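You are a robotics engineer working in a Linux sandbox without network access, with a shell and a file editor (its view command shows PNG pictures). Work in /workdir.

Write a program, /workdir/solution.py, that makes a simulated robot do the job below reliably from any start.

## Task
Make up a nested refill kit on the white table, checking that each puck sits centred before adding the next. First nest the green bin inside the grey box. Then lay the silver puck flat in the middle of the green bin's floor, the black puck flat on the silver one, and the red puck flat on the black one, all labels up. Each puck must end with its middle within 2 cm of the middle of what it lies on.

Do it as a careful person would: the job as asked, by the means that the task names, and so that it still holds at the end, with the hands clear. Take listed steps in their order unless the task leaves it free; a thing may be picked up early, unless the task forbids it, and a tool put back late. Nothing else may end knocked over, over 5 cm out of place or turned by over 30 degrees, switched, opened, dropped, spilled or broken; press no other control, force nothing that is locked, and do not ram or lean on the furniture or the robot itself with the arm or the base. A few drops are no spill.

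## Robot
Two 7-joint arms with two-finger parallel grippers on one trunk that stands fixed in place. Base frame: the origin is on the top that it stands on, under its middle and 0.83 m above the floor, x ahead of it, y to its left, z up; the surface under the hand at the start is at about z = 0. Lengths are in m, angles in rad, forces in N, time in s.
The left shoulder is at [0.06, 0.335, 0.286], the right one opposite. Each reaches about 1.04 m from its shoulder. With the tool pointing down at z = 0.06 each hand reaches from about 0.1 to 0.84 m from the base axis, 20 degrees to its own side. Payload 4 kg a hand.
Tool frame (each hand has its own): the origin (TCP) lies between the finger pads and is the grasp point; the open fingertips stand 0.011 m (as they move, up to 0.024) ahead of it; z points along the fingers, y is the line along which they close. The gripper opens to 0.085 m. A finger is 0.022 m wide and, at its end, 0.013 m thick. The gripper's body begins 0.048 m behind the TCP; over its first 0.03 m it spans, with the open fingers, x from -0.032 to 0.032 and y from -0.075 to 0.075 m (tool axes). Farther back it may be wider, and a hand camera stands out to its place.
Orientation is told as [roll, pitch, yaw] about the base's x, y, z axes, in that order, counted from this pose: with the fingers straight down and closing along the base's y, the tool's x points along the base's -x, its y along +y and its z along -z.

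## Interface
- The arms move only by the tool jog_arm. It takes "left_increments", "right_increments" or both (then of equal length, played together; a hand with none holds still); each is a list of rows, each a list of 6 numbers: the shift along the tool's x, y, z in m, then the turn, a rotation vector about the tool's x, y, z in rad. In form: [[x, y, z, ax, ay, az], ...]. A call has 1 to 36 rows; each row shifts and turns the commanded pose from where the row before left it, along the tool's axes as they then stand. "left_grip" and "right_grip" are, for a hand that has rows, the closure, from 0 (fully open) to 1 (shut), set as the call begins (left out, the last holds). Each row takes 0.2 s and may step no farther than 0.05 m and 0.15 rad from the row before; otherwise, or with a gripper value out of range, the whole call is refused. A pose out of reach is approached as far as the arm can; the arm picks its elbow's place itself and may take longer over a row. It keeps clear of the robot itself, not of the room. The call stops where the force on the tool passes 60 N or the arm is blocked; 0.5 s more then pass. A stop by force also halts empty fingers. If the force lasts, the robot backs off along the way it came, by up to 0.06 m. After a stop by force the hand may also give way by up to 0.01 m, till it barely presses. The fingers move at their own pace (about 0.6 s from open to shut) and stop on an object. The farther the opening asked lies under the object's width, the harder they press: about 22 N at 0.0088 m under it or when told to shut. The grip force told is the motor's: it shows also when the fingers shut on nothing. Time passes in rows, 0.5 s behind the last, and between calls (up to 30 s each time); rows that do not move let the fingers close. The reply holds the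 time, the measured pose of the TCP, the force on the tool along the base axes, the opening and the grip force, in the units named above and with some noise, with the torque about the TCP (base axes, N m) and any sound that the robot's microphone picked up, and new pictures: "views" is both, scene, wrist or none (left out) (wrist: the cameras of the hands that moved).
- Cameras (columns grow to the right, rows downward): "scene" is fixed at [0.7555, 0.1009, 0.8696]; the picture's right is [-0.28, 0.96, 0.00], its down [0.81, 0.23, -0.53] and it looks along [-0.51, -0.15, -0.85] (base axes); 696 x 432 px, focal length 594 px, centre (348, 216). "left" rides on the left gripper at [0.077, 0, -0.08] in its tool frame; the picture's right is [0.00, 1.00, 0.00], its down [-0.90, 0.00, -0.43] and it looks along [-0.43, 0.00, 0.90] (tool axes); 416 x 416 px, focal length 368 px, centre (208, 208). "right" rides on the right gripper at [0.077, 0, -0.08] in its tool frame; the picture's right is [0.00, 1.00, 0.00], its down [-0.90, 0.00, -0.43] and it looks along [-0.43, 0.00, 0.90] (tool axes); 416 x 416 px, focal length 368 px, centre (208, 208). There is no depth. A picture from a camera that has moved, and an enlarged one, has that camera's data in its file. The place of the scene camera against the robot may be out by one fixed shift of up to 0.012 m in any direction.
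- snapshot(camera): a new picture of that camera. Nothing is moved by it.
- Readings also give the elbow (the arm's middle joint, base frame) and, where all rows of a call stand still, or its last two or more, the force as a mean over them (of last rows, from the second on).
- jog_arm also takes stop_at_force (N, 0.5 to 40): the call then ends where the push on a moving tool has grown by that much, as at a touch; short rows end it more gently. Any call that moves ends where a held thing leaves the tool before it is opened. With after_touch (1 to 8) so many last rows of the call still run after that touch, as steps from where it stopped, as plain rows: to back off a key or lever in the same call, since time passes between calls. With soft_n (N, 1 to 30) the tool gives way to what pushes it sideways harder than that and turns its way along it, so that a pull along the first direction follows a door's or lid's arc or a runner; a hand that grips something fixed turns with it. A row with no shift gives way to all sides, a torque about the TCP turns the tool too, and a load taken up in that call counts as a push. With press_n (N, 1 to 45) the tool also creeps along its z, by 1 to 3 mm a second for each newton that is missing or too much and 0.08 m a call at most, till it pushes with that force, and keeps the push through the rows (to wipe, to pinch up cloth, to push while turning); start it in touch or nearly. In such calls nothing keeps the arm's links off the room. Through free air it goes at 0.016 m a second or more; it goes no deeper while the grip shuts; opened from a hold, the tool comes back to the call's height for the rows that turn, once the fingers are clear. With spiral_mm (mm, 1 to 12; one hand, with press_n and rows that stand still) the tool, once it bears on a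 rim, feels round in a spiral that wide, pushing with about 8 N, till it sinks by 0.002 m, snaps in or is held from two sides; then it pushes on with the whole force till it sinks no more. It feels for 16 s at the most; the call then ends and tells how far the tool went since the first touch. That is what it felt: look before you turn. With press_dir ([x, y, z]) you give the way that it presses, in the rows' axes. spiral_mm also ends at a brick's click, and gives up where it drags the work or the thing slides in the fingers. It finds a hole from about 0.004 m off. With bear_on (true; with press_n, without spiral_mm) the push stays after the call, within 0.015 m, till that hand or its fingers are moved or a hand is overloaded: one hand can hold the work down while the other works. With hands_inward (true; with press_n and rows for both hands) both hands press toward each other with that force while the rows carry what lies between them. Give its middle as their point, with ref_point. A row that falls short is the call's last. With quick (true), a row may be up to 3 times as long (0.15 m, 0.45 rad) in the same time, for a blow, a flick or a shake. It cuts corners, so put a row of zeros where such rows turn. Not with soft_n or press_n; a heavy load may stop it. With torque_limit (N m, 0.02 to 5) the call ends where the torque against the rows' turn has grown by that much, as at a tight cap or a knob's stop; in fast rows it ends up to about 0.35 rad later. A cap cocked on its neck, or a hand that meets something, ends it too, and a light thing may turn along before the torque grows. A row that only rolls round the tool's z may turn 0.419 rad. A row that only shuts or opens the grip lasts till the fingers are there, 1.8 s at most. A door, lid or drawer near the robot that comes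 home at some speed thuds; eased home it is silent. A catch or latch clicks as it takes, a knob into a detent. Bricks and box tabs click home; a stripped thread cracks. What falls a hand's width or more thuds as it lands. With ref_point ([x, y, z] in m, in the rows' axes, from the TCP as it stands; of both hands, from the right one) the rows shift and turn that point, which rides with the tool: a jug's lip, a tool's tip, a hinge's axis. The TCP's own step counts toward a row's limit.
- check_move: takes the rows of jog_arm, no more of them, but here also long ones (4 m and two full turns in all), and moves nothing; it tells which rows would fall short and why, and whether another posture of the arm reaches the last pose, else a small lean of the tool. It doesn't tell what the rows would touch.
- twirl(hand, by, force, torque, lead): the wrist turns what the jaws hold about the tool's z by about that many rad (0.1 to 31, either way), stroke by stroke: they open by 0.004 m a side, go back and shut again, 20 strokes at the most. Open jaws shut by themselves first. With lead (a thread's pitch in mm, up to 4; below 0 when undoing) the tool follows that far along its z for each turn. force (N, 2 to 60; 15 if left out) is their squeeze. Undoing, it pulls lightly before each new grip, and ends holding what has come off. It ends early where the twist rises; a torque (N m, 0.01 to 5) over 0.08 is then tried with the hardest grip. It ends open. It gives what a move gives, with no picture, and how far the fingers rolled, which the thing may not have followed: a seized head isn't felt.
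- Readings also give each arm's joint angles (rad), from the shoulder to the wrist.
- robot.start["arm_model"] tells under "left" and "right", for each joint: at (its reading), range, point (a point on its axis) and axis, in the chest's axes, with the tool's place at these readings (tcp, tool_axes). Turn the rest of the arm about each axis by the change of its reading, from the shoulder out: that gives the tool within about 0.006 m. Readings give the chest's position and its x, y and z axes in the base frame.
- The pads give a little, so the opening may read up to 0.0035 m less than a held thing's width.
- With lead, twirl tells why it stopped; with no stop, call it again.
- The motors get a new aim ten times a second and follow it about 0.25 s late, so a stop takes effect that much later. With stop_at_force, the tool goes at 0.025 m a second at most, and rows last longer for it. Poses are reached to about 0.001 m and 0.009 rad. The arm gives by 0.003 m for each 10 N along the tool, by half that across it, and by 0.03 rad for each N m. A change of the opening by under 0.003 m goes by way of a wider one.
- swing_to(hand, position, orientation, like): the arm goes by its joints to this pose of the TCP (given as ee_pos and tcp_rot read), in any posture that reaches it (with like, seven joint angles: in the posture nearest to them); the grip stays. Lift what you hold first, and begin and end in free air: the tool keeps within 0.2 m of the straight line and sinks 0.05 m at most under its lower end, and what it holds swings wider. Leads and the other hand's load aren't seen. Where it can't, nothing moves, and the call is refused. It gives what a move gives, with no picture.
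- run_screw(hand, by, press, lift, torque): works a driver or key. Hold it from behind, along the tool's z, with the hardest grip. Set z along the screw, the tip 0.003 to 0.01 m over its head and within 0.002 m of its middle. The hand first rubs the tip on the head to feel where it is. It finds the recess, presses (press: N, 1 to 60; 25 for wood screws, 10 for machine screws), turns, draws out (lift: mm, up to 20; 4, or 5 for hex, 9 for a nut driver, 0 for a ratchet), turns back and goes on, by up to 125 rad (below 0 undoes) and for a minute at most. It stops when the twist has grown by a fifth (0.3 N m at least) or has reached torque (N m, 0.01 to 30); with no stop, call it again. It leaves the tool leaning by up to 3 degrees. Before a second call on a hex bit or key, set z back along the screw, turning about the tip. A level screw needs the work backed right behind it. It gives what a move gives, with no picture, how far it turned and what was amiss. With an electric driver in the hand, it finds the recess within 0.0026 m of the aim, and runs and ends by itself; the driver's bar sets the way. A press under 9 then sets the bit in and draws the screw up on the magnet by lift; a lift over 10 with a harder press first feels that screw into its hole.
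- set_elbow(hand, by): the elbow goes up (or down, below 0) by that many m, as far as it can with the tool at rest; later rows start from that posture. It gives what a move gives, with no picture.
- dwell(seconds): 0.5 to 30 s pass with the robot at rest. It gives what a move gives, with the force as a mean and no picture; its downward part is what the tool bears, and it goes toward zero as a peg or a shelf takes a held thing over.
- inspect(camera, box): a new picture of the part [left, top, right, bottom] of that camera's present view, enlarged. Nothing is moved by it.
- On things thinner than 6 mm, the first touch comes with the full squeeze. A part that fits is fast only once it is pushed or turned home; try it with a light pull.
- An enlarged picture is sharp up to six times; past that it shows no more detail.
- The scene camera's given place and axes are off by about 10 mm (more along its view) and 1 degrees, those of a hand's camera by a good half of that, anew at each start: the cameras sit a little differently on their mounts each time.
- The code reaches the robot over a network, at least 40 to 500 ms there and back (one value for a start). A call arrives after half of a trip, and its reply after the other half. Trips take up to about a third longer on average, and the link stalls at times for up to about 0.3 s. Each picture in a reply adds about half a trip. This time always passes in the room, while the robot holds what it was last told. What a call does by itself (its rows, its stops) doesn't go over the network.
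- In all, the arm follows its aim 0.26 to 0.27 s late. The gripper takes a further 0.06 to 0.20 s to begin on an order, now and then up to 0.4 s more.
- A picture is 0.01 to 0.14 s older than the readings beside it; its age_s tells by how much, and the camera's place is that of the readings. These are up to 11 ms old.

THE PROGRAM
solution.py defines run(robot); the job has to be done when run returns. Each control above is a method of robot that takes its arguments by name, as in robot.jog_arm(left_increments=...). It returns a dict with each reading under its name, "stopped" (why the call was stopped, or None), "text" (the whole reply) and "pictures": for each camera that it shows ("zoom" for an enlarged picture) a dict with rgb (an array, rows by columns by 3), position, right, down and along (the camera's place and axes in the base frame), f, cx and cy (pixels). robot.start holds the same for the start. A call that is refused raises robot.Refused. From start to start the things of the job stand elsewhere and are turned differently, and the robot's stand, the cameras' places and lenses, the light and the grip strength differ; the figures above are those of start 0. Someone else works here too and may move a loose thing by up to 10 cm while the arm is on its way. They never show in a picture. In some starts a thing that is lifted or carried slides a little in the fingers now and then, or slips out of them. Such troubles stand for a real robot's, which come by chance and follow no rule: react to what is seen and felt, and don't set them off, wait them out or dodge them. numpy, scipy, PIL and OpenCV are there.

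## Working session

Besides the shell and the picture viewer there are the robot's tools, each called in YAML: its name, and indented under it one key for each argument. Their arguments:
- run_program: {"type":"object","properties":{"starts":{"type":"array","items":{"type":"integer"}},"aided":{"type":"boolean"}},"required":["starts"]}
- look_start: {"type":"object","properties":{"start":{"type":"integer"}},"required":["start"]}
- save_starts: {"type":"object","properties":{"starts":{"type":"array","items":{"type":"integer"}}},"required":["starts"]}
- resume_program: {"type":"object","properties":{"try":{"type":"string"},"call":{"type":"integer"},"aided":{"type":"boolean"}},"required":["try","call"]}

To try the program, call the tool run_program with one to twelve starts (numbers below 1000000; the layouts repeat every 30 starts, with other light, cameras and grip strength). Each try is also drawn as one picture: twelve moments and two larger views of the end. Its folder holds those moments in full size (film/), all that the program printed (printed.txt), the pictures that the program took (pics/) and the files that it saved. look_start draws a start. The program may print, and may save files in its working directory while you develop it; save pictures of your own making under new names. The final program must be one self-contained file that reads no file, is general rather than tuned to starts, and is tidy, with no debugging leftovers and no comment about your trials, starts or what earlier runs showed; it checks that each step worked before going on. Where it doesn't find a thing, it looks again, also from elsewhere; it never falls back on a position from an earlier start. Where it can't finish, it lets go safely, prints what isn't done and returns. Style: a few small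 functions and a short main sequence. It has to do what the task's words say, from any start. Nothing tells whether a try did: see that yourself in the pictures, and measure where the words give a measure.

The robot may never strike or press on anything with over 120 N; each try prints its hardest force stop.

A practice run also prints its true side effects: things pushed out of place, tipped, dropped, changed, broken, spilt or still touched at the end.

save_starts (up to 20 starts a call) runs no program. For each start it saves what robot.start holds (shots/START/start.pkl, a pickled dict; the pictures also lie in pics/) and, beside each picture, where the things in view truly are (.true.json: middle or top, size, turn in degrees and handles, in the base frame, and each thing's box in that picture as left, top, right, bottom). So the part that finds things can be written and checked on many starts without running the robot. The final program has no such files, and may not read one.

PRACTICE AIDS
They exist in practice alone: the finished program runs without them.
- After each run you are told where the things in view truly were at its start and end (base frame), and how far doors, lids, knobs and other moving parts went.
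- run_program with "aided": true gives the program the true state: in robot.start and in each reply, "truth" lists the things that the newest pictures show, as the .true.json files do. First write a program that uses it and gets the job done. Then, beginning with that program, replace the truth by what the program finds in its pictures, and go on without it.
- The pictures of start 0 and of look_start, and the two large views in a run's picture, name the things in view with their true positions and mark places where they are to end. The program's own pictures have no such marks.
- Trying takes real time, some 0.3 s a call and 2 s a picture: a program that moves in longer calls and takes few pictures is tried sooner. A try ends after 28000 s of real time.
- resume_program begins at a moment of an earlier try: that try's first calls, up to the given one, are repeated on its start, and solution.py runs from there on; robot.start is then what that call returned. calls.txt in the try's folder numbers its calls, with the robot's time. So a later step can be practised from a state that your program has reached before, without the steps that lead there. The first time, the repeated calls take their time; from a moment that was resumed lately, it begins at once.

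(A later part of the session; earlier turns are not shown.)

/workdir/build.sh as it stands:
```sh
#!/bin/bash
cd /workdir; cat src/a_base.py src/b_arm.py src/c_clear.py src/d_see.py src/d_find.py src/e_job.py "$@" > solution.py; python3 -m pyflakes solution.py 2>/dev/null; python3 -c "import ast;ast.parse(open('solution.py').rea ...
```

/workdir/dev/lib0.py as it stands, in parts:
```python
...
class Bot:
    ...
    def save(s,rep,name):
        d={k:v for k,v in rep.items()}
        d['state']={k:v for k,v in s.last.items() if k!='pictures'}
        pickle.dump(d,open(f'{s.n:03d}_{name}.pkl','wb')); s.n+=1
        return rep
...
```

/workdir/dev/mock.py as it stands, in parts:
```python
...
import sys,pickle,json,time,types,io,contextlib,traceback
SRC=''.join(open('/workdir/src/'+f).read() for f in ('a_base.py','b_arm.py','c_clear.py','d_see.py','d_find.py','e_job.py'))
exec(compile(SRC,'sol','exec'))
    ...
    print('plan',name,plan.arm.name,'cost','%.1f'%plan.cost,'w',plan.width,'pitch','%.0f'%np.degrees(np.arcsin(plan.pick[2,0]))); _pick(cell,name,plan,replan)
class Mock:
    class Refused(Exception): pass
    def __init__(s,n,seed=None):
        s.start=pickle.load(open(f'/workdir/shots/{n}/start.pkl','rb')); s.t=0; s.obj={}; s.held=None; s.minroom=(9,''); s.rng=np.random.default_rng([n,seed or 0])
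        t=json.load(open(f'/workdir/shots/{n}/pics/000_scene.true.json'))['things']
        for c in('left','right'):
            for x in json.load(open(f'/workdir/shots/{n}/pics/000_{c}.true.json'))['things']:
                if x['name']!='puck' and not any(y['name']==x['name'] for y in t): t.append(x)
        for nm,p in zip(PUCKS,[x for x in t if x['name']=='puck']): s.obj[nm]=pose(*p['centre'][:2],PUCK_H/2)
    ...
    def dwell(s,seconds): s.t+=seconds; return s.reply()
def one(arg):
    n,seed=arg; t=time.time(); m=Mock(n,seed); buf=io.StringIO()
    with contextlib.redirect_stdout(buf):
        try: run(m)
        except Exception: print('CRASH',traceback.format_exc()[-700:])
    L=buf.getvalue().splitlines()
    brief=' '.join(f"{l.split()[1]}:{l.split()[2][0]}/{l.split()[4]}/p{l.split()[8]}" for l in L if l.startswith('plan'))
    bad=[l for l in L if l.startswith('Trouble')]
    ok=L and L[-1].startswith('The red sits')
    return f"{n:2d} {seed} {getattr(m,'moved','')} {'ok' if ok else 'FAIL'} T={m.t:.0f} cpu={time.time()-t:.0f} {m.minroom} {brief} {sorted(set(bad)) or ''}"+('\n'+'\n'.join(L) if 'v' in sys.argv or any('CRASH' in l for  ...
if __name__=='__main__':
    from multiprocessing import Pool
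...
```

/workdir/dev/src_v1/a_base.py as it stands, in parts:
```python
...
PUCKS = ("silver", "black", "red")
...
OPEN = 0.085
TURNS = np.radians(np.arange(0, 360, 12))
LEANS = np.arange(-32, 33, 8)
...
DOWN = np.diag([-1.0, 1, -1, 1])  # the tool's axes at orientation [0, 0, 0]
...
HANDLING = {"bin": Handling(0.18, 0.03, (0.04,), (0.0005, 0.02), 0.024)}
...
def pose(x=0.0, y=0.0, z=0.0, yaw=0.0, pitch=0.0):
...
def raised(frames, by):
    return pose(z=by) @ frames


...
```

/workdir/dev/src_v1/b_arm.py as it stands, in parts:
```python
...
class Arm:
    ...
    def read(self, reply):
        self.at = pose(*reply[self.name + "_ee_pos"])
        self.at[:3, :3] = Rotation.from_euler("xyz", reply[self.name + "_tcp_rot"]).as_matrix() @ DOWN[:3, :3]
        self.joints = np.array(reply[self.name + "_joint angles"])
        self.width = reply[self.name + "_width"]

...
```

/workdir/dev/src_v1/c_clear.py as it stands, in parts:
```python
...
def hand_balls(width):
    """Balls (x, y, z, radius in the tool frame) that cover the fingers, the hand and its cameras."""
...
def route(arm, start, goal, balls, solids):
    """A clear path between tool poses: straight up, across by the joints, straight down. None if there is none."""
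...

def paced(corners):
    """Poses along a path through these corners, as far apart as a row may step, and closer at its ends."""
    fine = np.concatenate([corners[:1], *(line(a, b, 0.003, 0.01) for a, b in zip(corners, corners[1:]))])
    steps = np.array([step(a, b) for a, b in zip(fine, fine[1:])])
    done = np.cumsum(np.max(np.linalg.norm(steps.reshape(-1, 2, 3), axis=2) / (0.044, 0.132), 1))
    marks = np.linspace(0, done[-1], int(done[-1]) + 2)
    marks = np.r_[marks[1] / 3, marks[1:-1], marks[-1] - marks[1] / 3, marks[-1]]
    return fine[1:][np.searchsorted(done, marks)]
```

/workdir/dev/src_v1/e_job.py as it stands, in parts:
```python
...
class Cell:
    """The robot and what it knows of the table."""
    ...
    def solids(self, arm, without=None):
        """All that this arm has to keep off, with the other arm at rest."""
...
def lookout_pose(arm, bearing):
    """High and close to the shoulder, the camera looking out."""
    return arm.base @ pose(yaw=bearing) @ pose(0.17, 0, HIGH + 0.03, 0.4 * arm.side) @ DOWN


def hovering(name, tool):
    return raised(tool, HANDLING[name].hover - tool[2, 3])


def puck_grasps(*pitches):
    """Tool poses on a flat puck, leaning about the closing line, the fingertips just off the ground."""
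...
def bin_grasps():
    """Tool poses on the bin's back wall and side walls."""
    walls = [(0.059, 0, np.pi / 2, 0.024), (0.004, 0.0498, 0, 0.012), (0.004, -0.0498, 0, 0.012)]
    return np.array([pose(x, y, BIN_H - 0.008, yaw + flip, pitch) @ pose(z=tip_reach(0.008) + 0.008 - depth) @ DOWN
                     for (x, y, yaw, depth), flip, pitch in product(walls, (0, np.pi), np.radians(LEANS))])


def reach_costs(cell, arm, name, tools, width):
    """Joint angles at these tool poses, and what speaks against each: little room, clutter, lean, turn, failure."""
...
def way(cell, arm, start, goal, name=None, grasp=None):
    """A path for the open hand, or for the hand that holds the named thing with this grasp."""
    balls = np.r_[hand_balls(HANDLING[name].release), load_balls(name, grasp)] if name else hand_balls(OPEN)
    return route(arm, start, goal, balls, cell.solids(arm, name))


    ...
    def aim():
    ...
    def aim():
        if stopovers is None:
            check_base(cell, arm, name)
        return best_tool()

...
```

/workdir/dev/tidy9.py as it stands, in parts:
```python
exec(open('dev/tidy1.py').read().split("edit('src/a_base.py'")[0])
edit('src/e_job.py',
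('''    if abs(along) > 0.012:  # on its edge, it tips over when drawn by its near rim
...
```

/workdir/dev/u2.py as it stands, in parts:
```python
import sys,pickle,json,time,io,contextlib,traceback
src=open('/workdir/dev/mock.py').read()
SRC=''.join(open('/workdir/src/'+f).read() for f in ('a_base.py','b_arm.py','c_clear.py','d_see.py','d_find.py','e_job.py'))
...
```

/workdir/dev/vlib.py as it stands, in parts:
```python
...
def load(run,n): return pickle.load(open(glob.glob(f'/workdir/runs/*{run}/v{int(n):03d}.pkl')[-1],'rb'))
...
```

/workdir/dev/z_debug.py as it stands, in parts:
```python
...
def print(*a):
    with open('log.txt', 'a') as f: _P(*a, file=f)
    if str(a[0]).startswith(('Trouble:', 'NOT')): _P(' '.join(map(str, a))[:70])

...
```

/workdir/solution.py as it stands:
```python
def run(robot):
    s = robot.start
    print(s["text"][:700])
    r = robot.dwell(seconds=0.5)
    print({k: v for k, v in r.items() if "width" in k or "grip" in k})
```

```bash
cd /workdir; ./build.sh; export OMP_NUM_THREADS=1 OPENBLAS_NUM_THREADS=1; cat > dev/u3.py <<'EOF'
"""For hover poses over bin and pucks that pass the column check: is there a way out to the lookout, directly or by a stop?"""
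import sys,pickle,json,time,io,contextlib,traceback
src=open('/workdir/dev/mock.py').read()
SRC=''.join(open('/workdir/src/'+f).read() for f in ('a_base.py','b_arm.py','c_clear.py','d_see.py','d_find.py','e_job.py'))
exec(compile(SRC,'sol','exec'))
exec(src[src.index('class Mock'):src.index('def one(arg)')])
def one(arg):
    n,seed=arg; m=Mock(n,seed); c=Cell(m); c.things.update(m.obj); c.eyes.clutter*=0; rng=np.random.default_rng(n); out=[]; tot=0
    for a in c.arms:
        sol=c.solids(a); balls=hand_balls(OPEN)
        for name in ('bin',*PUCKS):
            picks=c.things[name]@bin_grasps() if name=='bin' else ((c.things[name]@pose(yaw=TURNS))[:,None]@puck_grasps(*LEANS)).reshape(-1,4,4)
            cost=reach_costs(c,a,name,picks,HANDLING[name].openings[0])[1]; idx=np.flatnonzero(cost<min(cost.min()+2.5,99))
            for i in rng.permutation(idx)[:12 if name=='bin' else 4]:
                h=hovering(name,picks[i]); x,y=(h-a.base)[:2,3]; g=raised(lookout_pose(a,np.clip(np.arctan2(y,x),*a.bearings)),-0.02); tot+=1
                if route(a,h,g,balls,sol) is None: out.append((n,seed,a.name,name,h,g,cost[i]-cost.min()))
    return tot,out
if __name__=='__main__':
    from multiprocessing import Pool
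    with Pool(2) as p: R=p.map(one,[(n,s) for s in (None,1) for n in range(30)])
    bad=[b for _,o in R for b in o]; print(sum(t for t,_ in R),len(bad),Counter((b[2],b[3]) for b in bad)); pickle.dump(bad,open('dev/u3.pkl','wb'))
EOF
time python3 dev/u3.py
```

```text
 1396  8130 65692 solution.py
2537 42 Counter({('left', 'red'): 29, ('left', 'black'): 6, ('right', 'bin'): 5, ('left', 'silver'): 1, ('right', 'black'): 1})
real	5m14.494s
user	9m38.373s
sys	0m2.188s
```

```bash
cd /workdir; export OMP_NUM_THREADS=1 OPENBLAS_NUM_THREADS=1; cat > dev/u4.py <<'EOF'
import sys,pickle,json,time,io,contextlib,traceback
src=open('/workdir/dev/mock.py').read()
SRC=''.join(open('/workdir/src/'+f).read() for f in ('a_base.py','b_arm.py','c_clear.py','d_see.py','d_find.py','e_job.py'))
exec(compile(SRC,'sol','exec'))
exec(src[src.index('class Mock'):src.index('def one(arg)')])
bad=pickle.load(open('dev/u3.pkl','rb'))
T=np.array([[-0.826,0.427,-0.369,0.195],[0.39,0.904,0.174,0.38],[0.407,0,-0.913,0.179],[0,0,0,1]]); T[:3,:3]=Rotation.from_matrix(T[:3,:3]).as_matrix()
bad.append((192,None,'right','bin',T,None,0))
def one(b):
    n,seed,an,name,h,g,dc=b; m=Mock(n,seed); c=Cell(m); c.things.update(m.obj); a=c.arms[an=='right']; sol=c.solids(a); balls=hand_balls(OPEN)
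    x,y=(h-a.base)[:2,3]; g=raised(lookout_pose(a,np.clip(np.arctan2(y,x),*a.bearings)),-0.02); res=''
    for r in (0.25,0.4):
        for br in (0,-0.5*a.side,-1.0*a.side):
            s=a.base@pose(yaw=br)@pose(r,0,0.25)@DOWN
            res+=str(int(route(a,h,s,balls,sol) is not None))+str(int(route(a,s,g,balls,sol) is not None))+' '
    return f"{n} {seed} {an} {name} {np.round(h[:2,3],2)} dc {dc:.1f} {res}"
if __name__=='__main__':
    from multiprocessing import Pool
    with Pool(2) as p:
        for r in p.imap(one,bad): print(r)
EOF
time python3 dev/u4.py
```

```text
0 None left red [ 0.31 -0.39] dc 0.3 00 00 00 00 00 00 
2 None right bin [0.24 0.42] dc 0.5 00 00 00 00 00 00 
7 None left red [ 0.28 -0.29] dc 0.0 00 00 00 00 00 00 
8 None left red [ 0.2 -0.3] dc 0.2 00 00 00 00 00 00 
9 None left red [ 0.21 -0.34] dc 1.0 00 00 00 00 00 00 
9 None left red [ 0.21 -0.34] dc 0.9 00 00 00 00 00 00 
10 None left red [ 0.37 -0.39] dc 0.2 00 00 00 00 00 00 
17 None left red [ 0.25 -0.36] dc 0.0 00 00 00 00 00 00 
17 None left red [ 0.25 -0.36] dc 0.0 00 00 00 00 00 00 
18 None left red [ 0.36 -0.39] dc 0.7 00 00 00 00 00 00 
23 None left black [ 0.3  -0.38] dc 0.0 00 00 00 00 00 00 
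23 None left black [ 0.3  -0.39] dc 0.7 00 00 00 00 00 00 
23 None left black [ 0.3  -0.39] dc 0.5 00 00 00 00 00 00 
23 None left red [ 0.38 -0.41] dc 0.5 00 00 00 00 00 00 
23 None left red [ 0.39 -0.41] dc 0.1 00 00 00 00 00 00 
27 None left red [ 0.26 -0.3 ] dc 0.1 00 00 00 00 00 00 
29 None left red [ 0.31 -0.41] dc 0.3 00 00 00 00 00 00 
29 None left red [ 0.31 -0.41] dc 1.1 00 00 00 00 00 00 
29 None left red [ 0.31 -0.41] dc 0.0 00 00 00 00 00 00 
29 None left red [ 0.31 -0.41] dc 0.8 00 00 00 00 00 00 
29 None right bin [0.27 0.46] dc 0.0 00 00 00 00 00 00 
0 1 left red [ 0.31 -0.38] dc 0.0 00 00 00 00 00 00 
0 1 left red [ 0.31 -0.39] dc 0.3 00 00 00 00 00 00 
1 1 left black [-0.   -0.11] dc 0.0 00 00 00 00 00 00 
2 1 right bin [0.24 0.42] dc 0.5 00 00 00 00 00 00 
6 1 right bin [0.17 0.29] dc 1.0 00 00 00 00 00 00 
7 1 left silver [ 0.33 -0.27] dc 1.2 00 00 00 00 00 00 
9 1 left red [ 0.21 -0.34] dc 0.9 00 00 00 00 00 00 
17 1 left red [ 0.25 -0.36] dc 0.0 00 00 00 00 00 00 
17 1 left red [ 0.25 -0.36] dc 0.0 00 00 00 00 00 00 
17 1 left red [ 0.25 -0.36] dc 0.2 00 00 00 00 00 00 
18 1 left red [ 0.38 -0.43] dc 0.0 00 00 00 00 00 00 
18 1 left red [ 0.38 -0.43] dc 0.2 00 00 00 00 00 00 
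18 1 left red [ 0.37 -0.43] dc 0.2 00 00 00 00 00 00 
18 1 left red [ 0.37 -0.43] dc 0.0 00 00 00 00 00 00 
23 1 left black [ 0.26 -0.4 ] dc 0.0 00 00 00 00 00 00 
23 1 left black [ 0.26 -0.4 ] dc 0.2 00 00 00 00 00 00 
23 1 left red [ 0.38 -0.41] dc 1.0 00 00 00 00 00 00 
23 1 left red [ 0.38 -0.41] dc 0.2 00 00 00 00 00 00 
26 1 right black [-0.   0.1] dc 0.0 00 00 00 00 00 00 
27 1 left red [ 0.26 -0.3 ] dc 0.3 00 00 00 00 00 00 
29 1 right bin [0.27 0.46] dc 0.0 00 00 00 00 00 00 
192 None right bin [0.2  0.38] dc 0.0 00 00 00 00 00 00 
real	0m21.381s
user	0m40.562s
sys	0m0.232s
```

```bash
cd /workdir; export OMP_NUM_THREADS=1 OPENBLAS_NUM_THREADS=1; python3 - <<'EOF'
s=open('dev/u4.py').read()
a=s.index("    for r in (0.25,0.4):"); b=s.index('    return f"{n}')
s=s[:a]+'''    for ahead in (0.0,0.35):
        for share in (0.2,0.35,0.5):
            s=pose(*(share*(pose(ahead)@a.base-h)[:2,3]))@h
            res+=str(int(route(a,h,s,balls,sol) is not None))+str(int(route(a,s,g,balls,sol) is not None))+' '
        res+='| '
    for br in (-0.3*a.side,-0.8*a.side):
        for yaw in (np.pi/2,np.pi,-np.pi/2):
            s=a.base@pose(yaw=br)@pose(0.4,0,0.21,yaw)@DOWN
            res+=str(int(route(a,h,s,balls,sol) is not None))+str(int(route(a,s,g,balls,sol) is not None))+' '
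        res+='| '
'''+s[b:]
open('dev/u4.py','w').write(s)
EOF
time python3 dev/u4.py
```

```text
0 None left red [ 0.31 -0.39] dc 0.3 11 11 11 | 11 11 11 | 11 11 11 | 11 11 11 | 
2 None right bin [0.24 0.42] dc 0.5 11 11 11 | 11 11 11 | 11 11 11 | 11 11 11 | 
7 None left red [ 0.28 -0.29] dc 0.0 11 11 11 | 11 11 11 | 11 11 11 | 11 11 11 | 
8 None left red [ 0.2 -0.3] dc 0.2 11 11 11 | 11 11 11 | 11 11 11 | 11 11 11 | 
9 None left red [ 0.21 -0.34] dc 1.0 11 11 11 | 11 11 11 | 11 11 11 | 11 11 11 | 
9 None left red [ 0.21 -0.34] dc 0.9 11 11 11 | 11 11 11 | 11 11 11 | 11 11 11 | 
10 None left red [ 0.37 -0.39] dc 0.2 11 11 11 | 11 11 11 | 11 11 11 | 11 11 11 | 
17 None left red [ 0.25 -0.36] dc 0.0 11 11 11 | 11 11 11 | 11 11 11 | 11 11 11 | 
17 None left red [ 0.25 -0.36] dc 0.0 11 11 11 | 11 11 11 | 11 11 11 | 11 11 11 | 
18 None left red [ 0.36 -0.39] dc 0.7 11 11 11 | 11 11 11 | 11 11 11 | 11 11 11 | 
23 None left black [ 0.3  -0.38] dc 0.0 11 11 11 | 11 11 11 | 11 11 11 | 11 11 11 | 
23 None left black [ 0.3  -0.39] dc 0.7 11 11 11 | 11 11 11 | 11 11 11 | 11 11 11 | 
23 None left black [ 0.3  -0.39] dc 0.5 11 11 11 | 11 11 11 | 11 11 11 | 11 11 11 | 
23 None left red [ 0.38 -0.41] dc 0.5 11 11 11 | 11 11 11 | 11 11 11 | 11 11 11 | 
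23 None left red [ 0.39 -0.41] dc 0.1 11 11 11 | 11 11 11 | 11 11 11 | 11 11 11 | 
27 None left red [ 0.26 -0.3 ] dc 0.1 11 11 11 | 11 11 11 | 11 11 11 | 11 11 11 | 
29 None left red [ 0.31 -0.41] dc 0.3 11 11 11 | 11 11 11 | 11 11 11 | 11 11 11 | 
29 None left red [ 0.31 -0.41] dc 1.1 11 11 11 | 11 11 11 | 11 11 11 | 11 11 11 | 
29 None left red [ 0.31 -0.41] dc 0.0 11 11 11 | 11 11 11 | 11 11 11 | 11 11 11 | 
29 None left red [ 0.31 -0.41] dc 0.8 11 11 11 | 11 11 11 | 11 11 11 | 11 11 11 | 
29 None right bin [0.27 0.46] dc 0.0 11 11 11 | 11 11 11 | 11 11 11 | 11 11 11 | 
0 1 left red [ 0.31 -0.38] dc 0.0 11 11 11 | 11 11 11 | 11 11 11 | 11 11 11 | 
0 1 left red [ 0.31 -0.39] dc 0.3 11 11 11 | 11 11 11 | 11 11 11 | 11 11 11 | 
1 1 left black [-0.   -0.11] dc 0.0 11 01 01 | 11 11 11 | 11 11 11 | 11 11 11 | 
2 1 right bin [0.24 0.42] dc 0.5 11 11 11 | 11 11 11 | 11 11 11 | 11 11 11 | 
6 1 right bin [0.17 0.29] dc 1.0 01 11 11 | 11 11 11 | 11 11 11 | 11 11 11 | 
7 1 left silver [ 0.33 -0.27] dc 1.2 11 11 11 | 11 11 11 | 11 11 11 | 11 11 11 | 
9 1 left red [ 0.21 -0.34] dc 0.9 11 11 11 | 11 11 11 | 11 11 11 | 11 11 11 | 
17 1 left red [ 0.25 -0.36] dc 0.0 11 11 11 | 11 11 11 | 11 11 11 | 11 11 11 | 
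17 1 left red [ 0.25 -0.36] dc 0.0 11 11 11 | 11 11 11 | 11 11 11 | 11 11 11 | 
17 1 left red [ 0.25 -0.36] dc 0.2 11 11 11 | 11 11 11 | 11 11 11 | 11 11 11 | 
18 1 left red [ 0.38 -0.43] dc 0.0 11 11 11 | 11 11 11 | 11 11 11 | 11 11 11 | 
18 1 left red [ 0.38 -0.43] dc 0.2 11 11 11 | 11 11 11 | 11 11 11 | 11 11 11 | 
18 1 left red [ 0.37 -0.43] dc 0.2 11 11 11 | 11 11 11 | 11 11 11 | 11 11 11 | 
18 1 left red [ 0.37 -0.43] dc 0.0 11 11 11 | 11 11 11 | 11 11 11 | 11 11 11 | 
23 1 left black [ 0.26 -0.4 ] dc 0.0 11 11 11 | 11 11 11 | 11 11 11 | 11 11 11 | 
23 1 left black [ 0.26 -0.4 ] dc 0.2 11 11 11 | 11 11 11 | 11 11 11 | 11 11 11 | 
23 1 left red [ 0.38 -0.41] dc 1.0 11 11 11 | 11 11 11 | 11 11 11 | 11 11 11 | 
23 1 left red [ 0.38 -0.41] dc 0.2 11 11 11 | 11 11 11 | 11 11 11 | 11 11 11 | 
26 1 right black [-0.   0.1] dc 0.0 01 01 01 | 11 11 11 | 11 11 11 | 11 11 11 | 
27 1 left red [ 0.26 -0.3 ] dc 0.3 11 11 11 | 11 11 11 | 11 11 11 | 11 11 11 | 
29 1 right bin [0.27 0.46] dc 0.0 11 11 11 | 11 11 11 | 11 11 11 | 11 11 11 | 
192 None right bin [0.2  0.38] dc 0.0 11 11 11 | 11 11 11 | 11 11 11 | 11 11 11 | 
real	1m10.070s
user	2m14.648s
sys	0m0.256s
```

```bash
cd /workdir; export OMP_NUM_THREADS=1 OPENBLAS_NUM_THREADS=1; python3 - <<'EOF'
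p='src/c_clear.py'; s=open(p).read()
s=s.replace('''def paced(corners):''','''def detour(arm, start, goal, balls, solids):
    """A clear path that first draws the hand halfway back to the open space ahead of its shoulder, or None."""
    back = route(arm, start, pose(*(pose(0.35) @ arm.base - start)[:2, 3] / 2) @ start, balls, solids)
    onward = None if back is None else route(arm, back[-2], goal, balls, solids)
    return None if onward is None else np.concatenate([back[:-2], onward])


def paced(corners):''')
open(p,'w').write(s)
p='src/e_job.py'; s=open(p).read()
s=s.replace('''    return route(arm, start, goal, balls, cell.solids(arm, name))
''','''    paths = (planner(arm, start, goal, balls, cell.solids(arm, name)) for planner in (route, detour))
    return next((path for path in paths if path is not None), None)
''')
open(p,'w').write(s)
s=open('dev/u4.py').read()
a=s.index("    for ahead in"); b=s.index('    return f"{n}')
s=s[:a]+"    w=way(c,a,h,g); res='NONE' if w is None else f'{len(paced(w))} rows, top {w[:,2,3].max():.2f}'\n"+s[b:]
open('dev/u4b.py','w').write(s)
EOF
python3 dev/u4b.py | awk '{print $(NF-3),$NF}' | sort | uniq -c | tr '\n' ';'; cat dev/z_bindrop.py; ls runs | cut -c1-3 | uniq -c | tr '\n' ';'
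```

```text
      2 19 0.41;      1 20 0.41;      1 21 0.41;      1 22 0.41;      2 23 0.41;      2 24 0.41;      4 26 0.41;      5 27 0.41;      5 28 0.41;      1 29 0.41;      5 30 0.41;      1 31 0.41;      1 35 0.41;      1 36 0.41;      1 38 0.41;      1 45 0.41;      1 48 0.41;      2 50 0.41;      4 51 0.41;      2 53 0.41;

# harness: let the bin slide out on the way
_rng = np.random.default_rng(); _set_down = set_down
def set_down(cell, stopovers):
    arm, name, grasp, _ = cell.load
    if name == 'bin' and not _S.get('dropped'):
        _S['dropped'] = True
        tools = goals_of(cell, name) @ grasp; tool = hovering(name, tools[reach_costs(cell, arm, name, tools, 0.024)[1].argmin()])
        path = paced(way(cell, arm, arm.aim, tool, name, grasp)); k = int(_rng.uniform(0.0, 0.7) * len(path))
        if k: arm.jog(path[:k])
        try: arm.jog(path[k:k + 6], arm.width + 0.0035)
        except Trouble as e: print('  slid', str(e)[:60])
        raise Trouble(f"dropped {name} {k}/{len(path)} grasp {np.round(grasp[:2, 3], 2)}")
    _set_down(cell, stopovers)
_next_step = next_step
def next_step(cell):
    if sits(cell, 'bin'): raise Trouble('bin done')
    _next_step(cell)
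PATIENCE = 2
      1 003;      1 004;      1 005;      1 006;      1 007;      3 008;     10 009;      8 010;      4 011;     12 012;     12 013;     12 014;     12 015;     12 016;     12 017;     12 018;     12 019;     12 020;      1 022;      1 023;      1 024;      1 025;      1 026;     12 027;     12 028;      1 030;      1 031;      1 032;
```

```bash
cd /workdir; for r in 015 016 017 018 019; do echo $r $(grep -l "let the bin slide" runs/${r}_*/solution.py | wc -l); done; for d in $(grep -l "let the bin slide" runs/*/solution.py | xargs -n1 dirname); do echo $d $(grep -h "dropped\|NOT DONE: the bin" $d/printed.txt | cut -c1-70 | tr '\n' ' '); done; echo; grep -h "left the tool" runs/0*/printed.txt | wc -l; grep -l "left the tool" runs/0*/printed.txt | tr '\n' ' '
```

```text
015 0
016 0
017 0
018 12
019 0
runs/018_start120 Trouble: dropped bin 1/17 grasp [0.06 0. ]
runs/018_start121 Trouble: dropped bin 9/21 grasp [ 0. -0.05]
runs/018_start122 Trouble: dropped bin 18/36 grasp [0. 0.05] NOT DONE: the bin does not sit on the box.
runs/018_start123 Trouble: dropped bin 1/7 grasp [0.06 0. ]
runs/018_start124 Trouble: dropped bin 14/23 grasp [ 0.06 -0. ]
runs/018_start127 Trouble: dropped bin 11/18 grasp [0.06 0. ] NOT DONE: the bin does not sit on the box.
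runs/018_start131 Trouble: dropped bin 3/7 grasp [0.06 0. ] NOT DONE: the bin does not sit on the box.
runs/018_start134 Trouble: dropped bin 15/22 grasp [ 0. -0.05]
runs/018_start137 Trouble: dropped bin 7/14 grasp [0.06 0. ]
runs/018_start140 Trouble: dropped bin 0/13 grasp [ 0.06 -0. ]
runs/018_start144 Trouble: dropped bin 2/7 grasp [0.06 0. ]
runs/018_start148 Trouble: dropped bin 7/13 grasp [ 0.06 -0. ] NOT DONE: the bin does not sit on the box.

49
runs/008_start26/printed.txt runs/009_start32/printed.txt runs/009_start33/printed.txt runs/009_start35/printed.txt runs/009_start41/printed.txt runs/010_start60/printed.txt runs/010_start62/printed.txt runs/012_start120/printed.txt runs/012_start124/printed.txt runs/012_start131/printed.txt runs/013_start134/printed.txt runs/013_start135/printed.txt runs/013_start140/printed.txt runs/014_start144/printed.txt runs/014_start148/printed.txt runs/014_start149/printed.txt runs/014_start152/printed.txt runs/015_start123/printed.txt runs/015_start125/printed.txt runs/016_start120/printed.txt runs/016_start128/printed.txt runs/016_start136/printed.txt runs/016_start139/printed.txt runs/017_start125/printed.txt runs/017_start128/printed.txt runs/017_start132/printed.txt runs/017_start133/printed.txt runs/017_start139/printed.txt runs/018_start137/printed.txt runs/019_start161/printed.txt runs/019_start167/printed.txt runs/020_start172/printed.txt runs/020_start179/printed.txt runs/027_start181/printed.txt runs/028_start198/printed.txt 
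```

```bash
cd /workdir; for d in $(grep -l "left the tool" runs/0*/printed.txt | xargs -n1 dirname); do f=$d/log.txt; [ -f $f ] || f=$d/printed.txt; echo $d $(awk '/^plan/{p=$2} /left the tool/{printf "%s(%s) ", p, $5}' $f) $(grep -c "NOT DONE" $d/printed.txt); done; ls runs | grep -c .
```

```text
runs/008_start26 bin(1) 0
runs/009_start32 bin(1) 0
runs/009_start33 bin(7) 0
runs/009_start35 red(7) red(11) red(7) red(14) 0
runs/009_start41 silver(7) 0
runs/010_start60 silver(11) silver(7) 0
runs/010_start62 silver(9) silver(7) 0
runs/012_start120 silver(7) red(14) 0
runs/012_start124 red(19) red(7) red(7) 0
runs/012_start131 black(7) 0
runs/013_start134 silver(1) 0
runs/013_start135 black(10) 0
runs/013_start140 black(7) black(12) red(13) 0
runs/014_start144 silver(7) 0
runs/014_start148 red(14) 0
runs/014_start149 silver(10) red(12) 0
runs/014_start152 silver(7) 0
runs/015_start123 bin(15) 4
runs/015_start125 silver(9) 3
runs/016_start120 silver(7) 0
runs/016_start128 silver(7) 0
runs/016_start136 silver(7) red(10) 0
runs/016_start139 silver(7) 1
runs/017_start125 silver(6) 3
runs/017_start128 silver(5) 0
runs/017_start132 bin(7) silver(7) 0
runs/017_start133 bin(12) 2
runs/017_start139 red(7) 0
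runs/018_start137 bin(7) 3
runs/019_start161 silver(7) silver(7) 0
runs/019_start167 red(7) 0
runs/020_start172 silver(7) 0
runs/020_start179 silver(18) 0
runs/027_start181 (17) 0
runs/028_start198 (7) 0
170
```

```bash
cd /workdir; python3 -c "
from PIL import Image, ImageDraw
import glob
im=Image.new('RGB',(2*640,2*400))
for k,s in enumerate((122,127,131,148)):
    a=Image.open(sorted(glob.glob(f'runs/018_start{s}/film/*.png'))[-1]).convert('RGB').resize((640,400)); ImageDraw.Draw(a).text((4,14),str(s),fill=(255,0,0)); im.paste(a,((k%2)*640,(k//2)*400))
im.save('dev/m.png')"
```

```text
Traceback (most recent call last):
  File "<string>", line 6, in <module>
    a=Image.open(sorted(glob.glob(f'runs/018_start{s}/film/*.png'))[-1]).convert('RGB').resize((640,400)); ImageDraw.Draw(a).text((4,14),str(s),fill=(255,0,0)); im.paste(a,((k%2)*640,(k//2)*400))
                 ~~~~~~~~~~~~~~~~~~~~~~~~~~~~~~~~~~~~~~~~~~~~~~~~~~^^^^
IndexError: list index out of range
```

View /workdir/dev/m.png

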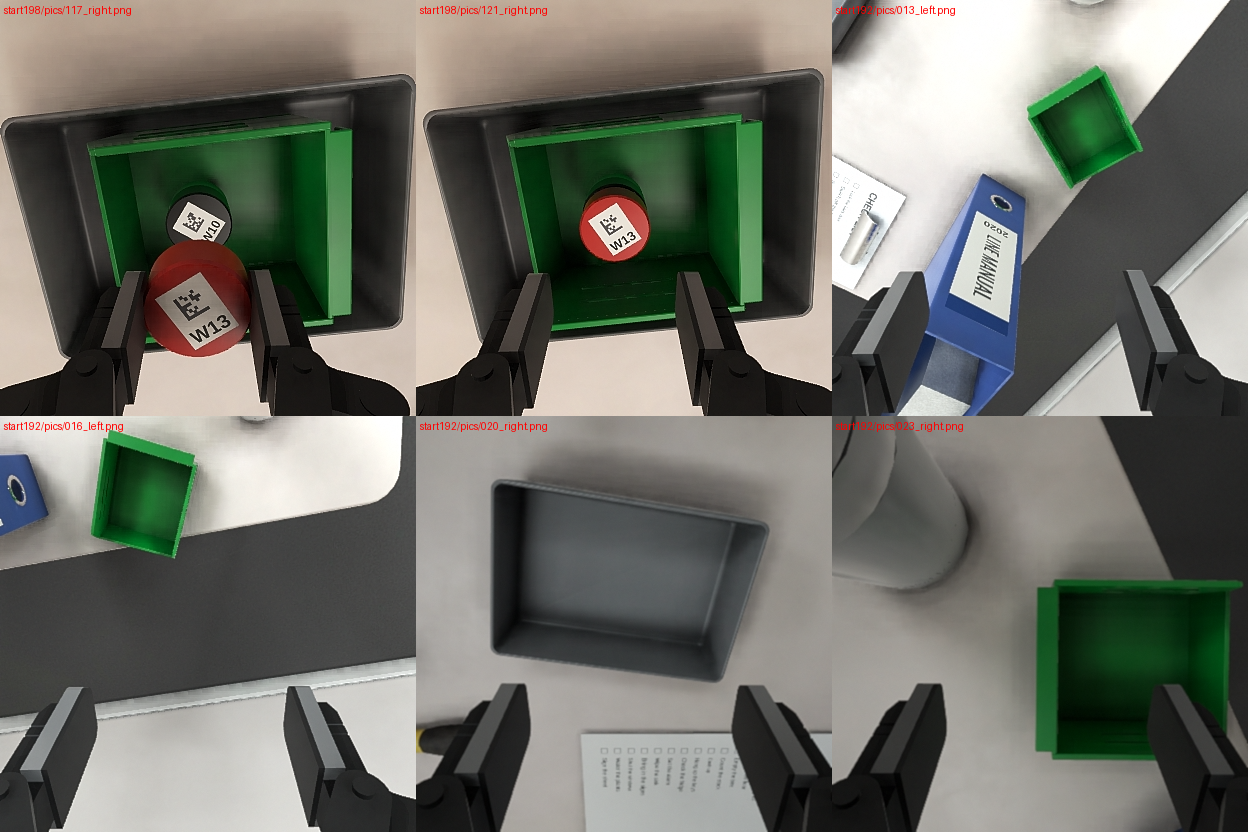

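```bash
cd /workdir; df -h /workdir | tail -1; ls runs/018_start122 runs/015_start123 | head -30; python3 - <<'EOF'
import pickle,glob,numpy as np
for d in sorted(glob.glob('runs/018_start*'))+['runs/015_start123','runs/017_start133']:
    fs=sorted(glob.glob(d+'/v*.pkl')); seen=[]
    for f in fs:
        x=pickle.load(open(f,'rb'))
        if x['held'] is None:
            for t in x['truth'] or []:
                if t['name']=='parts bin':
                    k=(tuple(np.round(t['centre'],2)),t.get('tilt'),t['yaw'])
                    if not seen or seen[-1]!=k: seen.append(k)
    print(d,len(fs),[(tuple(map(float,a)),b,c) for a,b,c in seen[:4]])
EOF
```

```text
/dev/vda        252G  4.7G   77G   6% /
runs/015_start123:
calls.txt
film.png
log.txt
printed.txt
solution.py
v000.pkl
v001.pkl
v002.pkl
v003.pkl
v004.pkl
v005.pkl
v006.pkl
v007.pkl
v008.pkl
v009.pkl
v010.pkl
v011.pkl
v012.pkl
v013.pkl
v014.pkl
v015.pkl

runs/018_start122:
calls.txt
film.png
log.txt
printed.txt
solution.py
v000.pkl
runs/018_start120 19 [((0.31, 0.27, 0.04), 0, -94.0), ((0.28, 0.32, 0.04), 0, -93.0), ((0.27, 0.36, 0.04), 0, -93.0), ((0.26, 0.3, 0.04), 0, -94.0)]
runs/018_start121 16 [((0.29, 0.32, 0.04), 0, 31.0), ((0.25, 0.18, 0.04), 0, -44.0), ((0.21, -0.0, 0.04), 0, 73.0)]
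runs/018_start122 33 [((0.3, 0.42, 0.04), 0, -178.0), ((0.32, 0.36, 0.04), 0, -161.0), ((0.28, 0.57, 0.05), 90, 135.0)]
runs/018_start123 20 [((0.38, 0.38, 0.04), 0, -6.0), ((0.34, 0.3, 0.04), 0, -19.0), ((0.37, 0.29, 0.04), 0, -10.0), ((0.27, 0.13, 0.04), 0, 17.0)]
runs/018_start124 16 [((0.31, 0.28, 0.04), 0, 59.0), ((0.22, 0.08, 0.04), 0, -15.0), ((0.2, 0.1, 0.04), 0, -12.0)]
runs/018_start127 24 [((0.25, 0.13, 0.04), 0, 114.0), ((0.29, 0.04, 0.06), 45, -1.0)]
runs/018_start131 20 [((0.28, 0.71, 0.04), 0, 3.0), ((0.26, 0.69, 0.05), 90, 39.0)]
runs/018_start134 16 [((0.24, 0.41, 0.04), 0, -164.0), ((0.37, 0.19, 0.04), 0, 142.0), ((0.38, 0.19, 0.04), 0, -38.0)]
runs/018_start137 20 [((0.25, 0.35, 0.04), 0, -76.0), ((0.27, 0.34, 0.04), 0, -61.0), ((0.34, 0.08, 0.04), 0, -83.0), ((0.24, -0.11, 0.04), 0, -104.0)]
runs/018_start140 17 [((0.19, 0.28, 0.04), 0, 75.0), ((0.2, 0.3, 0.04), 0, 77.0), ((0.38, 0.06, 0.04), 0, -3.0)]
runs/018_start144 17 [((0.18, 0.72, 0.04), 0, -29.0), ((0.23, 0.62, 0.04), 2, -36.0), ((0.2, 0.48, 0.04), 0, 0.0)]
runs/018_start148 18 [((0.17, 0.57, 0.04), 0, 72.0), ((0.3, 0.54, 0.04), 180, -137.0)]
runs/015_start123 16 [((0.38, 0.38, 0.04), 0, -6.0), ((0.5, 0.21, 0.06), 78, 38.0)]
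runs/017_start133 51 [((0.22, 0.33, 0.04), 0, 30.0), ((0.33, 0.27, 0.04), 0, -2.0), ((0.33, 0.0, 0.04), 0, -68.0)]
```

```bash
cd /workdir; python3 - <<'EOF'
import pickle,glob,numpy as np
from PIL import Image, ImageDraw
im=Image.new('RGB',(5*312,3*312))
for k,d in enumerate(['runs/018_start122','runs/018_start127','runs/018_start131','runs/018_start148','runs/015_start123']):
    xs=[]
    for f in sorted(glob.glob(d+'/v*.pkl')):
        x=pickle.load(open(f,'rb'))
        b=[t for t in x['truth'] or [] if t['name']=='parts bin']
        if x['held'] is None and b and b[0]['tilt']>20 and x['cam']!='scene':
            bx=b[0].get('box'); xs.append((f,x,b[0]))
    print(d,len(xs),xs[0][2])
    for j,(f,x,b) in enumerate(xs[:3]):
        a=Image.fromarray(x['pic']['rgb']).resize((312,312)); ImageDraw.Draw(a).text((4,4),f[9:],fill=(255,0,0)); im.paste(a,(k*312,j*312))
im.save('dev/m.png')
EOF
```

```text
runs/018_start122 19 {'name': 'parts bin', 'centre': [0.279, 0.568, 0.052], 'size': [0.13, 0.103, 0.072], 'yaw': 135.0, 'tilt': 90, 'foot_top_z': [0.0, 0.103]}
runs/018_start127 15 {'name': 'parts bin', 'centre': [0.286, 0.045, 0.062], 'size': [0.13, 0.103, 0.072], 'yaw': -1.0, 'tilt': 45, 'foot_top_z': [0.0, 0.124]}
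runs/018_start131 11 {'name': 'parts bin', 'centre': [0.262, 0.693, 0.052], 'size': [0.13, 0.103, 0.072], 'yaw': 39.0, 'tilt': 90, 'foot_top_z': [0.0, 0.103]}
runs/018_start148 9 {'name': 'parts bin', 'centre': [0.302, 0.539, 0.036], 'size': [0.13, 0.103, 0.072], 'yaw': -137.0, 'tilt': 180, 'foot_top_z': [0.0, 0.072]}
runs/015_start123 7 {'name': 'parts bin', 'centre': [0.503, 0.212, 0.065], 'size': [0.13, 0.103, 0.072], 'yaw': 38.0, 'tilt': 78, 'foot_top_z': [-0.009, 0.14]}
```

View /workdir/dev/m.png

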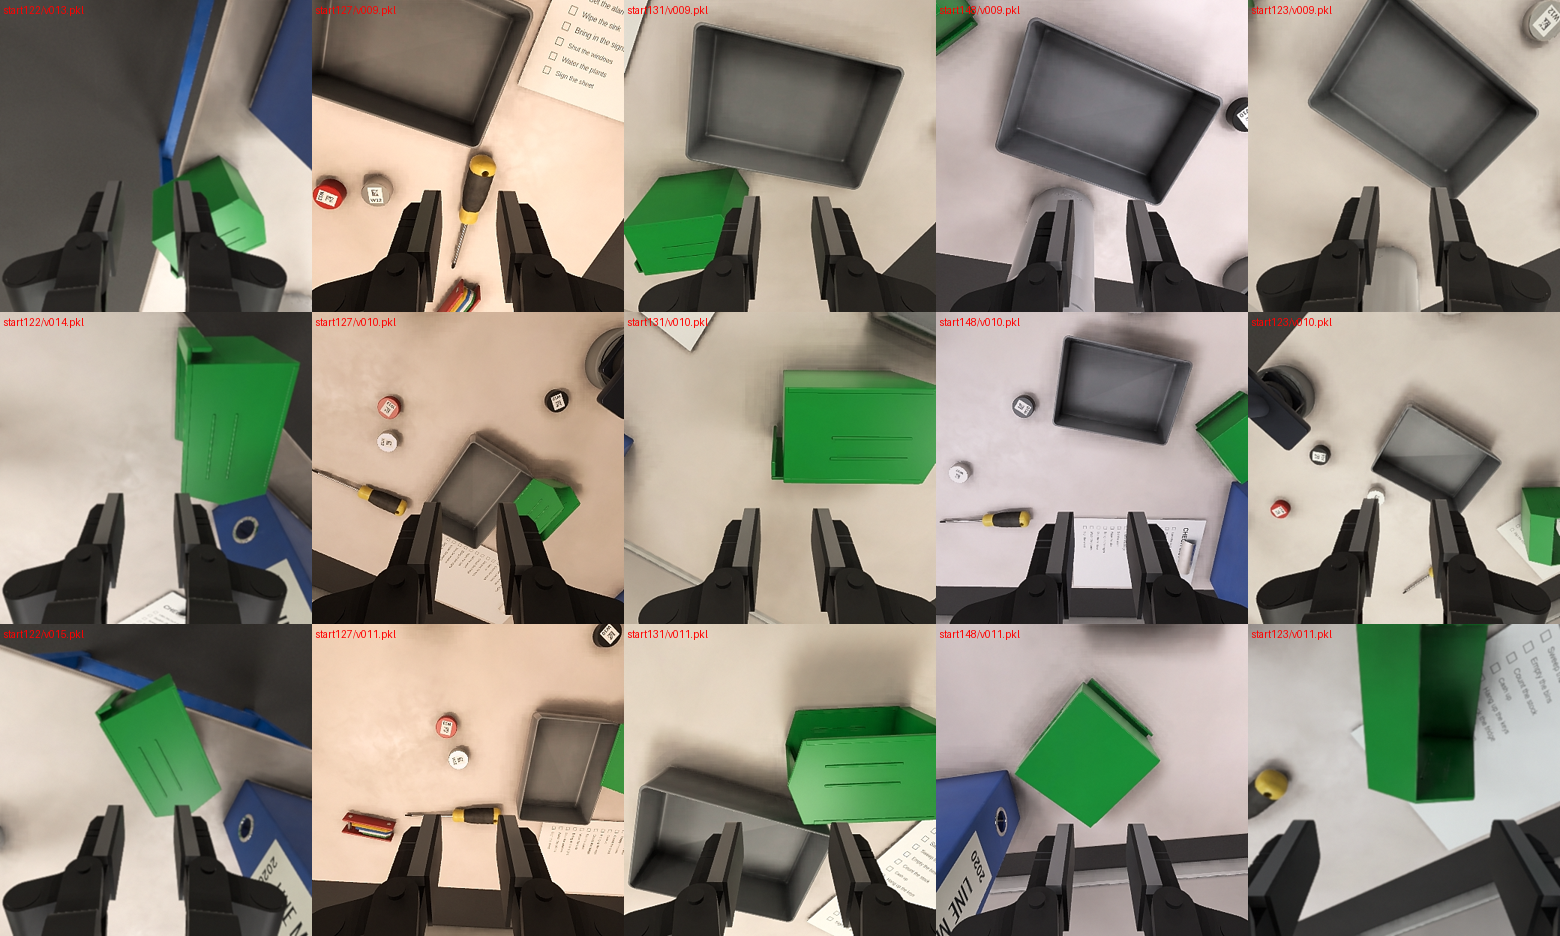

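```bash
cd /workdir; export OMP_NUM_THREADS=1 OPENBLAS_NUM_THREADS=1; python3 - <<'EOF'
s=open('dev/mock.py').read()
if 'carry' not in s:
    s=s.replace("class Mock:","""_travel=travel
def travel(cell,arm,goal):
    m=cell.robot; m.top=0; m.len=0; _travel(cell,arm,goal)
    if cell.load and m.len>0.05: print('carry',cell.load.name,'%.2f/%.2f'%(m.top,m.len))
class Mock:
    top=len=0""")
    s=s.replace("            hit=0\n","            hit=0; s.top=max(s.top,a.aim[2,3]); s.len+=np.linalg.norm(r[:3])\n")
    s=s.replace("    bad=[l for","    brief+=' | '+' '.join(l[6:] for l in L if l.startswith('carry'))\n    bad=[l for")
    open('dev/mock.py','w').write(s)
EOF
timeout 570 python3 dev/mock.py "list(range(30))+[192]" "[None]" | tee dev/mock_e.txt | cut -c1-230
```

```text
 0 None  ok T=180 cpu=28 (0.036, 'binder left jog t=103') bin:r/0.7/p0 silver:r/2.5/p0 black:l/3.2/p8 red:r/1.8/p8 | bin 0.31/0.45 silver 0.21/0.46 black 0.21/0.31 red 0.21/0.58 
 1 None  ok T=176 cpu=27 (0.018, 'cross screwdriver right jog t=74') bin:r/1.6/p0 silver:r/2.5/p0 black:l/3.5/p-8 red:l/1.5/p8 | bin 0.23/0.36 silver 0.21/0.41 black 0.21/0.36 red 0.16/0.29 
 2 None  ok T=162 cpu=35 (0.017, 'cross screwdriver left jog t=81') bin:l/1.6/p16 silver:l/2.4/p0 black:l/3.5/p8 red:l/1.5/p16 | bin 0.47/1.19 silver 0.21/0.31 black 0.21/0.25 red 0.21/0.27 
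 3 None  ok T=168 cpu=35 (0.012, 'binder left jog t=2') bin:l/0.7/p-8 silver:l/2.5/p0 black:l/3.1/p-16 red:l/1.6/p-8 | bin 0.47/0.83 silver 0.21/0.25 black 0.30/0.50 red 0.15/0.35 
 4 None  ok T=205 cpu=44 (0.01, 'binder left jog t=34') bin:l/1.0/p-8 silver:r/2.6/p0 black:l/3.6/p-16 red:r/1.9/p-16 | bin 0.47/0.85 silver 0.21/0.38 black 0.30/0.44 red 0.22/0.56 
 5 None  ok T=171 cpu=35 (0.021, 'mast left jog t=114') bin:r/1.4/p0 silver:r/2.5/p0 black:l/3.2/p-8 red:l/1.5/p8 | bin 0.20/0.37 silver 0.21/0.28 black 0.30/0.45 red 0.15/0.22 
 6 None  ok T=148 cpu=40 (0.02, 'mast right jog t=92') bin:r/1.4/p0 silver:r/2.3/p0 black:r/3.1/p8 red:r/1.3/p8 | bin 0.22/0.36 silver 0.21/0.30 black 0.30/0.46 red 0.21/0.34 
 7 None  ok T=168 cpu=36 (0.009, 'mast left jog t=112') bin:r/0.6/p0 silver:r/2.8/p-8 black:l/4.2/p16 red:l/1.7/p16 | bin 0.21/0.37 silver 0.21/0.29 black 0.30/0.50 red 0.15/0.23 
 8 None  ok T=176 cpu=34 (0.047, 'binder left jog t=79') bin:r/1.0/p-8 silver:l/3.3/p8 black:l/3.1/p-8 red:l/2.3/p-24 | bin 0.19/0.30 silver 0.16/0.27 black 0.21/0.34 red 0.15/0.34 
 9 None  ok T=167 cpu=38 (0.014, 'cross screwdriver right jog t=81') bin:r/0.8/p8 silver:r/2.4/p0 black:r/3.2/p-16 red:r/2.5/p-24 | bin 0.21/0.24 silver 0.21/0.39 black 0.21/0.35 red 0.22/0.65 
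10 None  ok T=157 cpu=40 (0.025, 'mast right jog t=101') bin:r/0.7/p0 silver:r/2.3/p0 black:r/2.9/p-8 red:r/1.3/p-8 | bin 0.18/0.32 silver 0.21/0.34 black 0.21/0.35 red 0.21/0.52 
11 None  ok T=177 cpu=32 (0.016, 'cross screwdriver left jog t=74') bin:l/0.6/p0 silver:l/2.9/p8 black:l/4.7/p-32 red:l/3.5/p-32 | bin 0.31/0.42 silver 0.22/0.46 black 0.40/0.71 red 0.40/0.98 
12 None  ok T=172 cpu=38 (0.008, 'binder left jog t=50') bin:l/2.4/p8 silver:l/2.5/p0 black:l/3.1/p8 red:r/2.5/p-24 | bin 0.47/1.00 silver 0.22/0.36 black 0.30/0.47 red 0.21/0.59 
13 None  ok T=166 cpu=38 (0.023, 'mast left jog t=109') bin:r/1.0/p8 silver:l/2.6/p0 black:l/3.0/p8 red:l/1.3/p8 | bin 0.20/0.46 silver 0.21/0.29 black 0.21/0.34 red 0.21/0.34 
14 None  ok T=189 cpu=41 (0.01, 'mast right jog t=118') bin:l/2.1/p-8 silver:l/2.4/p0 black:r/3.5/p8 red:l/1.5/p8 | bin 0.48/0.86 silver 0.21/0.28 black 0.32/0.61 red 0.21/0.43 
15 None  ok T=178 cpu=43 (0.033, 'binder left jog t=2') bin:l/0.8/p0 silver:r/2.5/p0 black:r/3.0/p-8 red:r/1.7/p-16 | bin 0.30/0.59 silver 0.21/0.41 black 0.21/0.36 red 0.21/0.64 
16 None  ok T=171 cpu=32 (0.007, 'mast right jog t=112') bin:r/1.0/p0 silver:r/2.3/p0 black:r/4.1/p-16 red:r/2.8/p-32 | bin 0.22/0.31 silver 0.21/0.48 black 0.22/0.27 red 0.21/0.56 
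17 None  ok T=175 cpu=34 (0.002, 'mast left jog t=109') bin:r/0.9/p0 silver:l/2.6/p0 black:l/3.9/p8 red:r/2.3/p-16 | bin 0.23/0.41 silver 0.21/0.26 black 0.30/0.44 red 0.21/0.36 
18 None  ok T=177 cpu=40 (0.006, 'binder right jog t=44') bin:r/1.5/p24 silver:r/2.4/p0 black:r/4.3/p-24 red:r/1.4/p-8 | bin 0.18/0.35 silver 0.21/0.29 black 0.30/0.50 red 0.21/0.63 
19 None  ok T=175 cpu=39 (0.042, 'binder left jog t=51') bin:l/1.1/p-16 silver:l/2.8/p8 black:l/3.0/p-8 red:r/1.9/p-16 | bin 0.40/0.89 silver 0.23/0.48 black 0.21/0.28 red 0.22/0.57 
20 None  ok T=180 cpu=41 (0.039, 'binder right jog t=33') bin:r/1.2/p-8 silver:r/2.6/p0 black:l/3.3/p-8 red:r/1.7/p-8 | bin 0.18/0.37 silver 0.21/0.31 black 0.21/0.41 red 0.22/0.73 
21 None  ok T=165 cpu=43 (0.019, 'mast right jog t=90') bin:r/1.3/p0 silver:r/2.5/p0 black:r/3.2/p8 red:r/1.5/p8 | bin 0.22/0.34 silver 0.30/0.57 black 0.31/0.48 red 0.30/0.58 
22 None  ok T=166 cpu=40 (0.032, 'binder right jog t=33') bin:r/0.8/p8 silver:r/2.4/p0 black:l/3.1/p-8 red:l/1.3/p8 | bin 0.23/0.37 silver 0.21/0.33 black 0.21/0.26 red 0.22/0.33 
23 None  ok T=168 cpu=41 (0.019, 'binder right jog t=36') bin:r/1.7/p0 silver:r/2.4/p0 black:r/3.4/p-16 red:r/1.4/p-8 | bin 0.22/0.27 silver 0.21/0.46 black 0.30/0.80 red 0.30/0.85 
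24 None  ok T=172 cpu=36 (0.094, 'cross screwdriver left jog t=143') bin:l/1.1/p-8 silver:l/3.1/p-16 black:l/4.3/p-24 red:l/2.1/p-16 | bin 0.31/0.45 silver 0.22/0.35 black 0.21/0.33 red 0.21/0.47 
25 None  ok T=153 cpu=46 (0.016, 'cross screwdriver right jog t=71') bin:r/0.7/p0 silver:r/2.3/p0 black:r/3.1/p-8 red:r/1.3/p-8 | bin 0.19/0.35 silver 0.21/0.31 black 0.21/0.29 red 0.21/0.36 
26 None  ok T=186 cpu=37 (0.0, 'mast right jog t=126') bin:l/1.1/p-16 silver:r/2.8/p0 black:r/4.9/p-8 red:r/1.6/p-16 | bin 0.40/0.72 silver 0.21/0.27 black 0.21/0.25 red 0.22/0.39 
27 None  ok T=166 cpu=36 (0.016, 'cross screwdriver right jog t=68') bin:r/0.6/p0 silver:r/2.4/p0 black:l/4.1/p-16 red:l/2.0/p-24 | bin 0.23/0.34 silver 0.21/0.56 black 0.15/0.30 red 0.21/0.45 
28 None  ok T=183 cpu=35 (0.056, 'cross screwdriver right jog t=90') bin:l/1.3/p-16 silver:r/2.7/p8 black:r/3.1/p8 red:r/1.5/p-8 | bin 0.30/0.50 silver 0.21/0.46 black 0.21/0.27 red 0.23/0.72 
```

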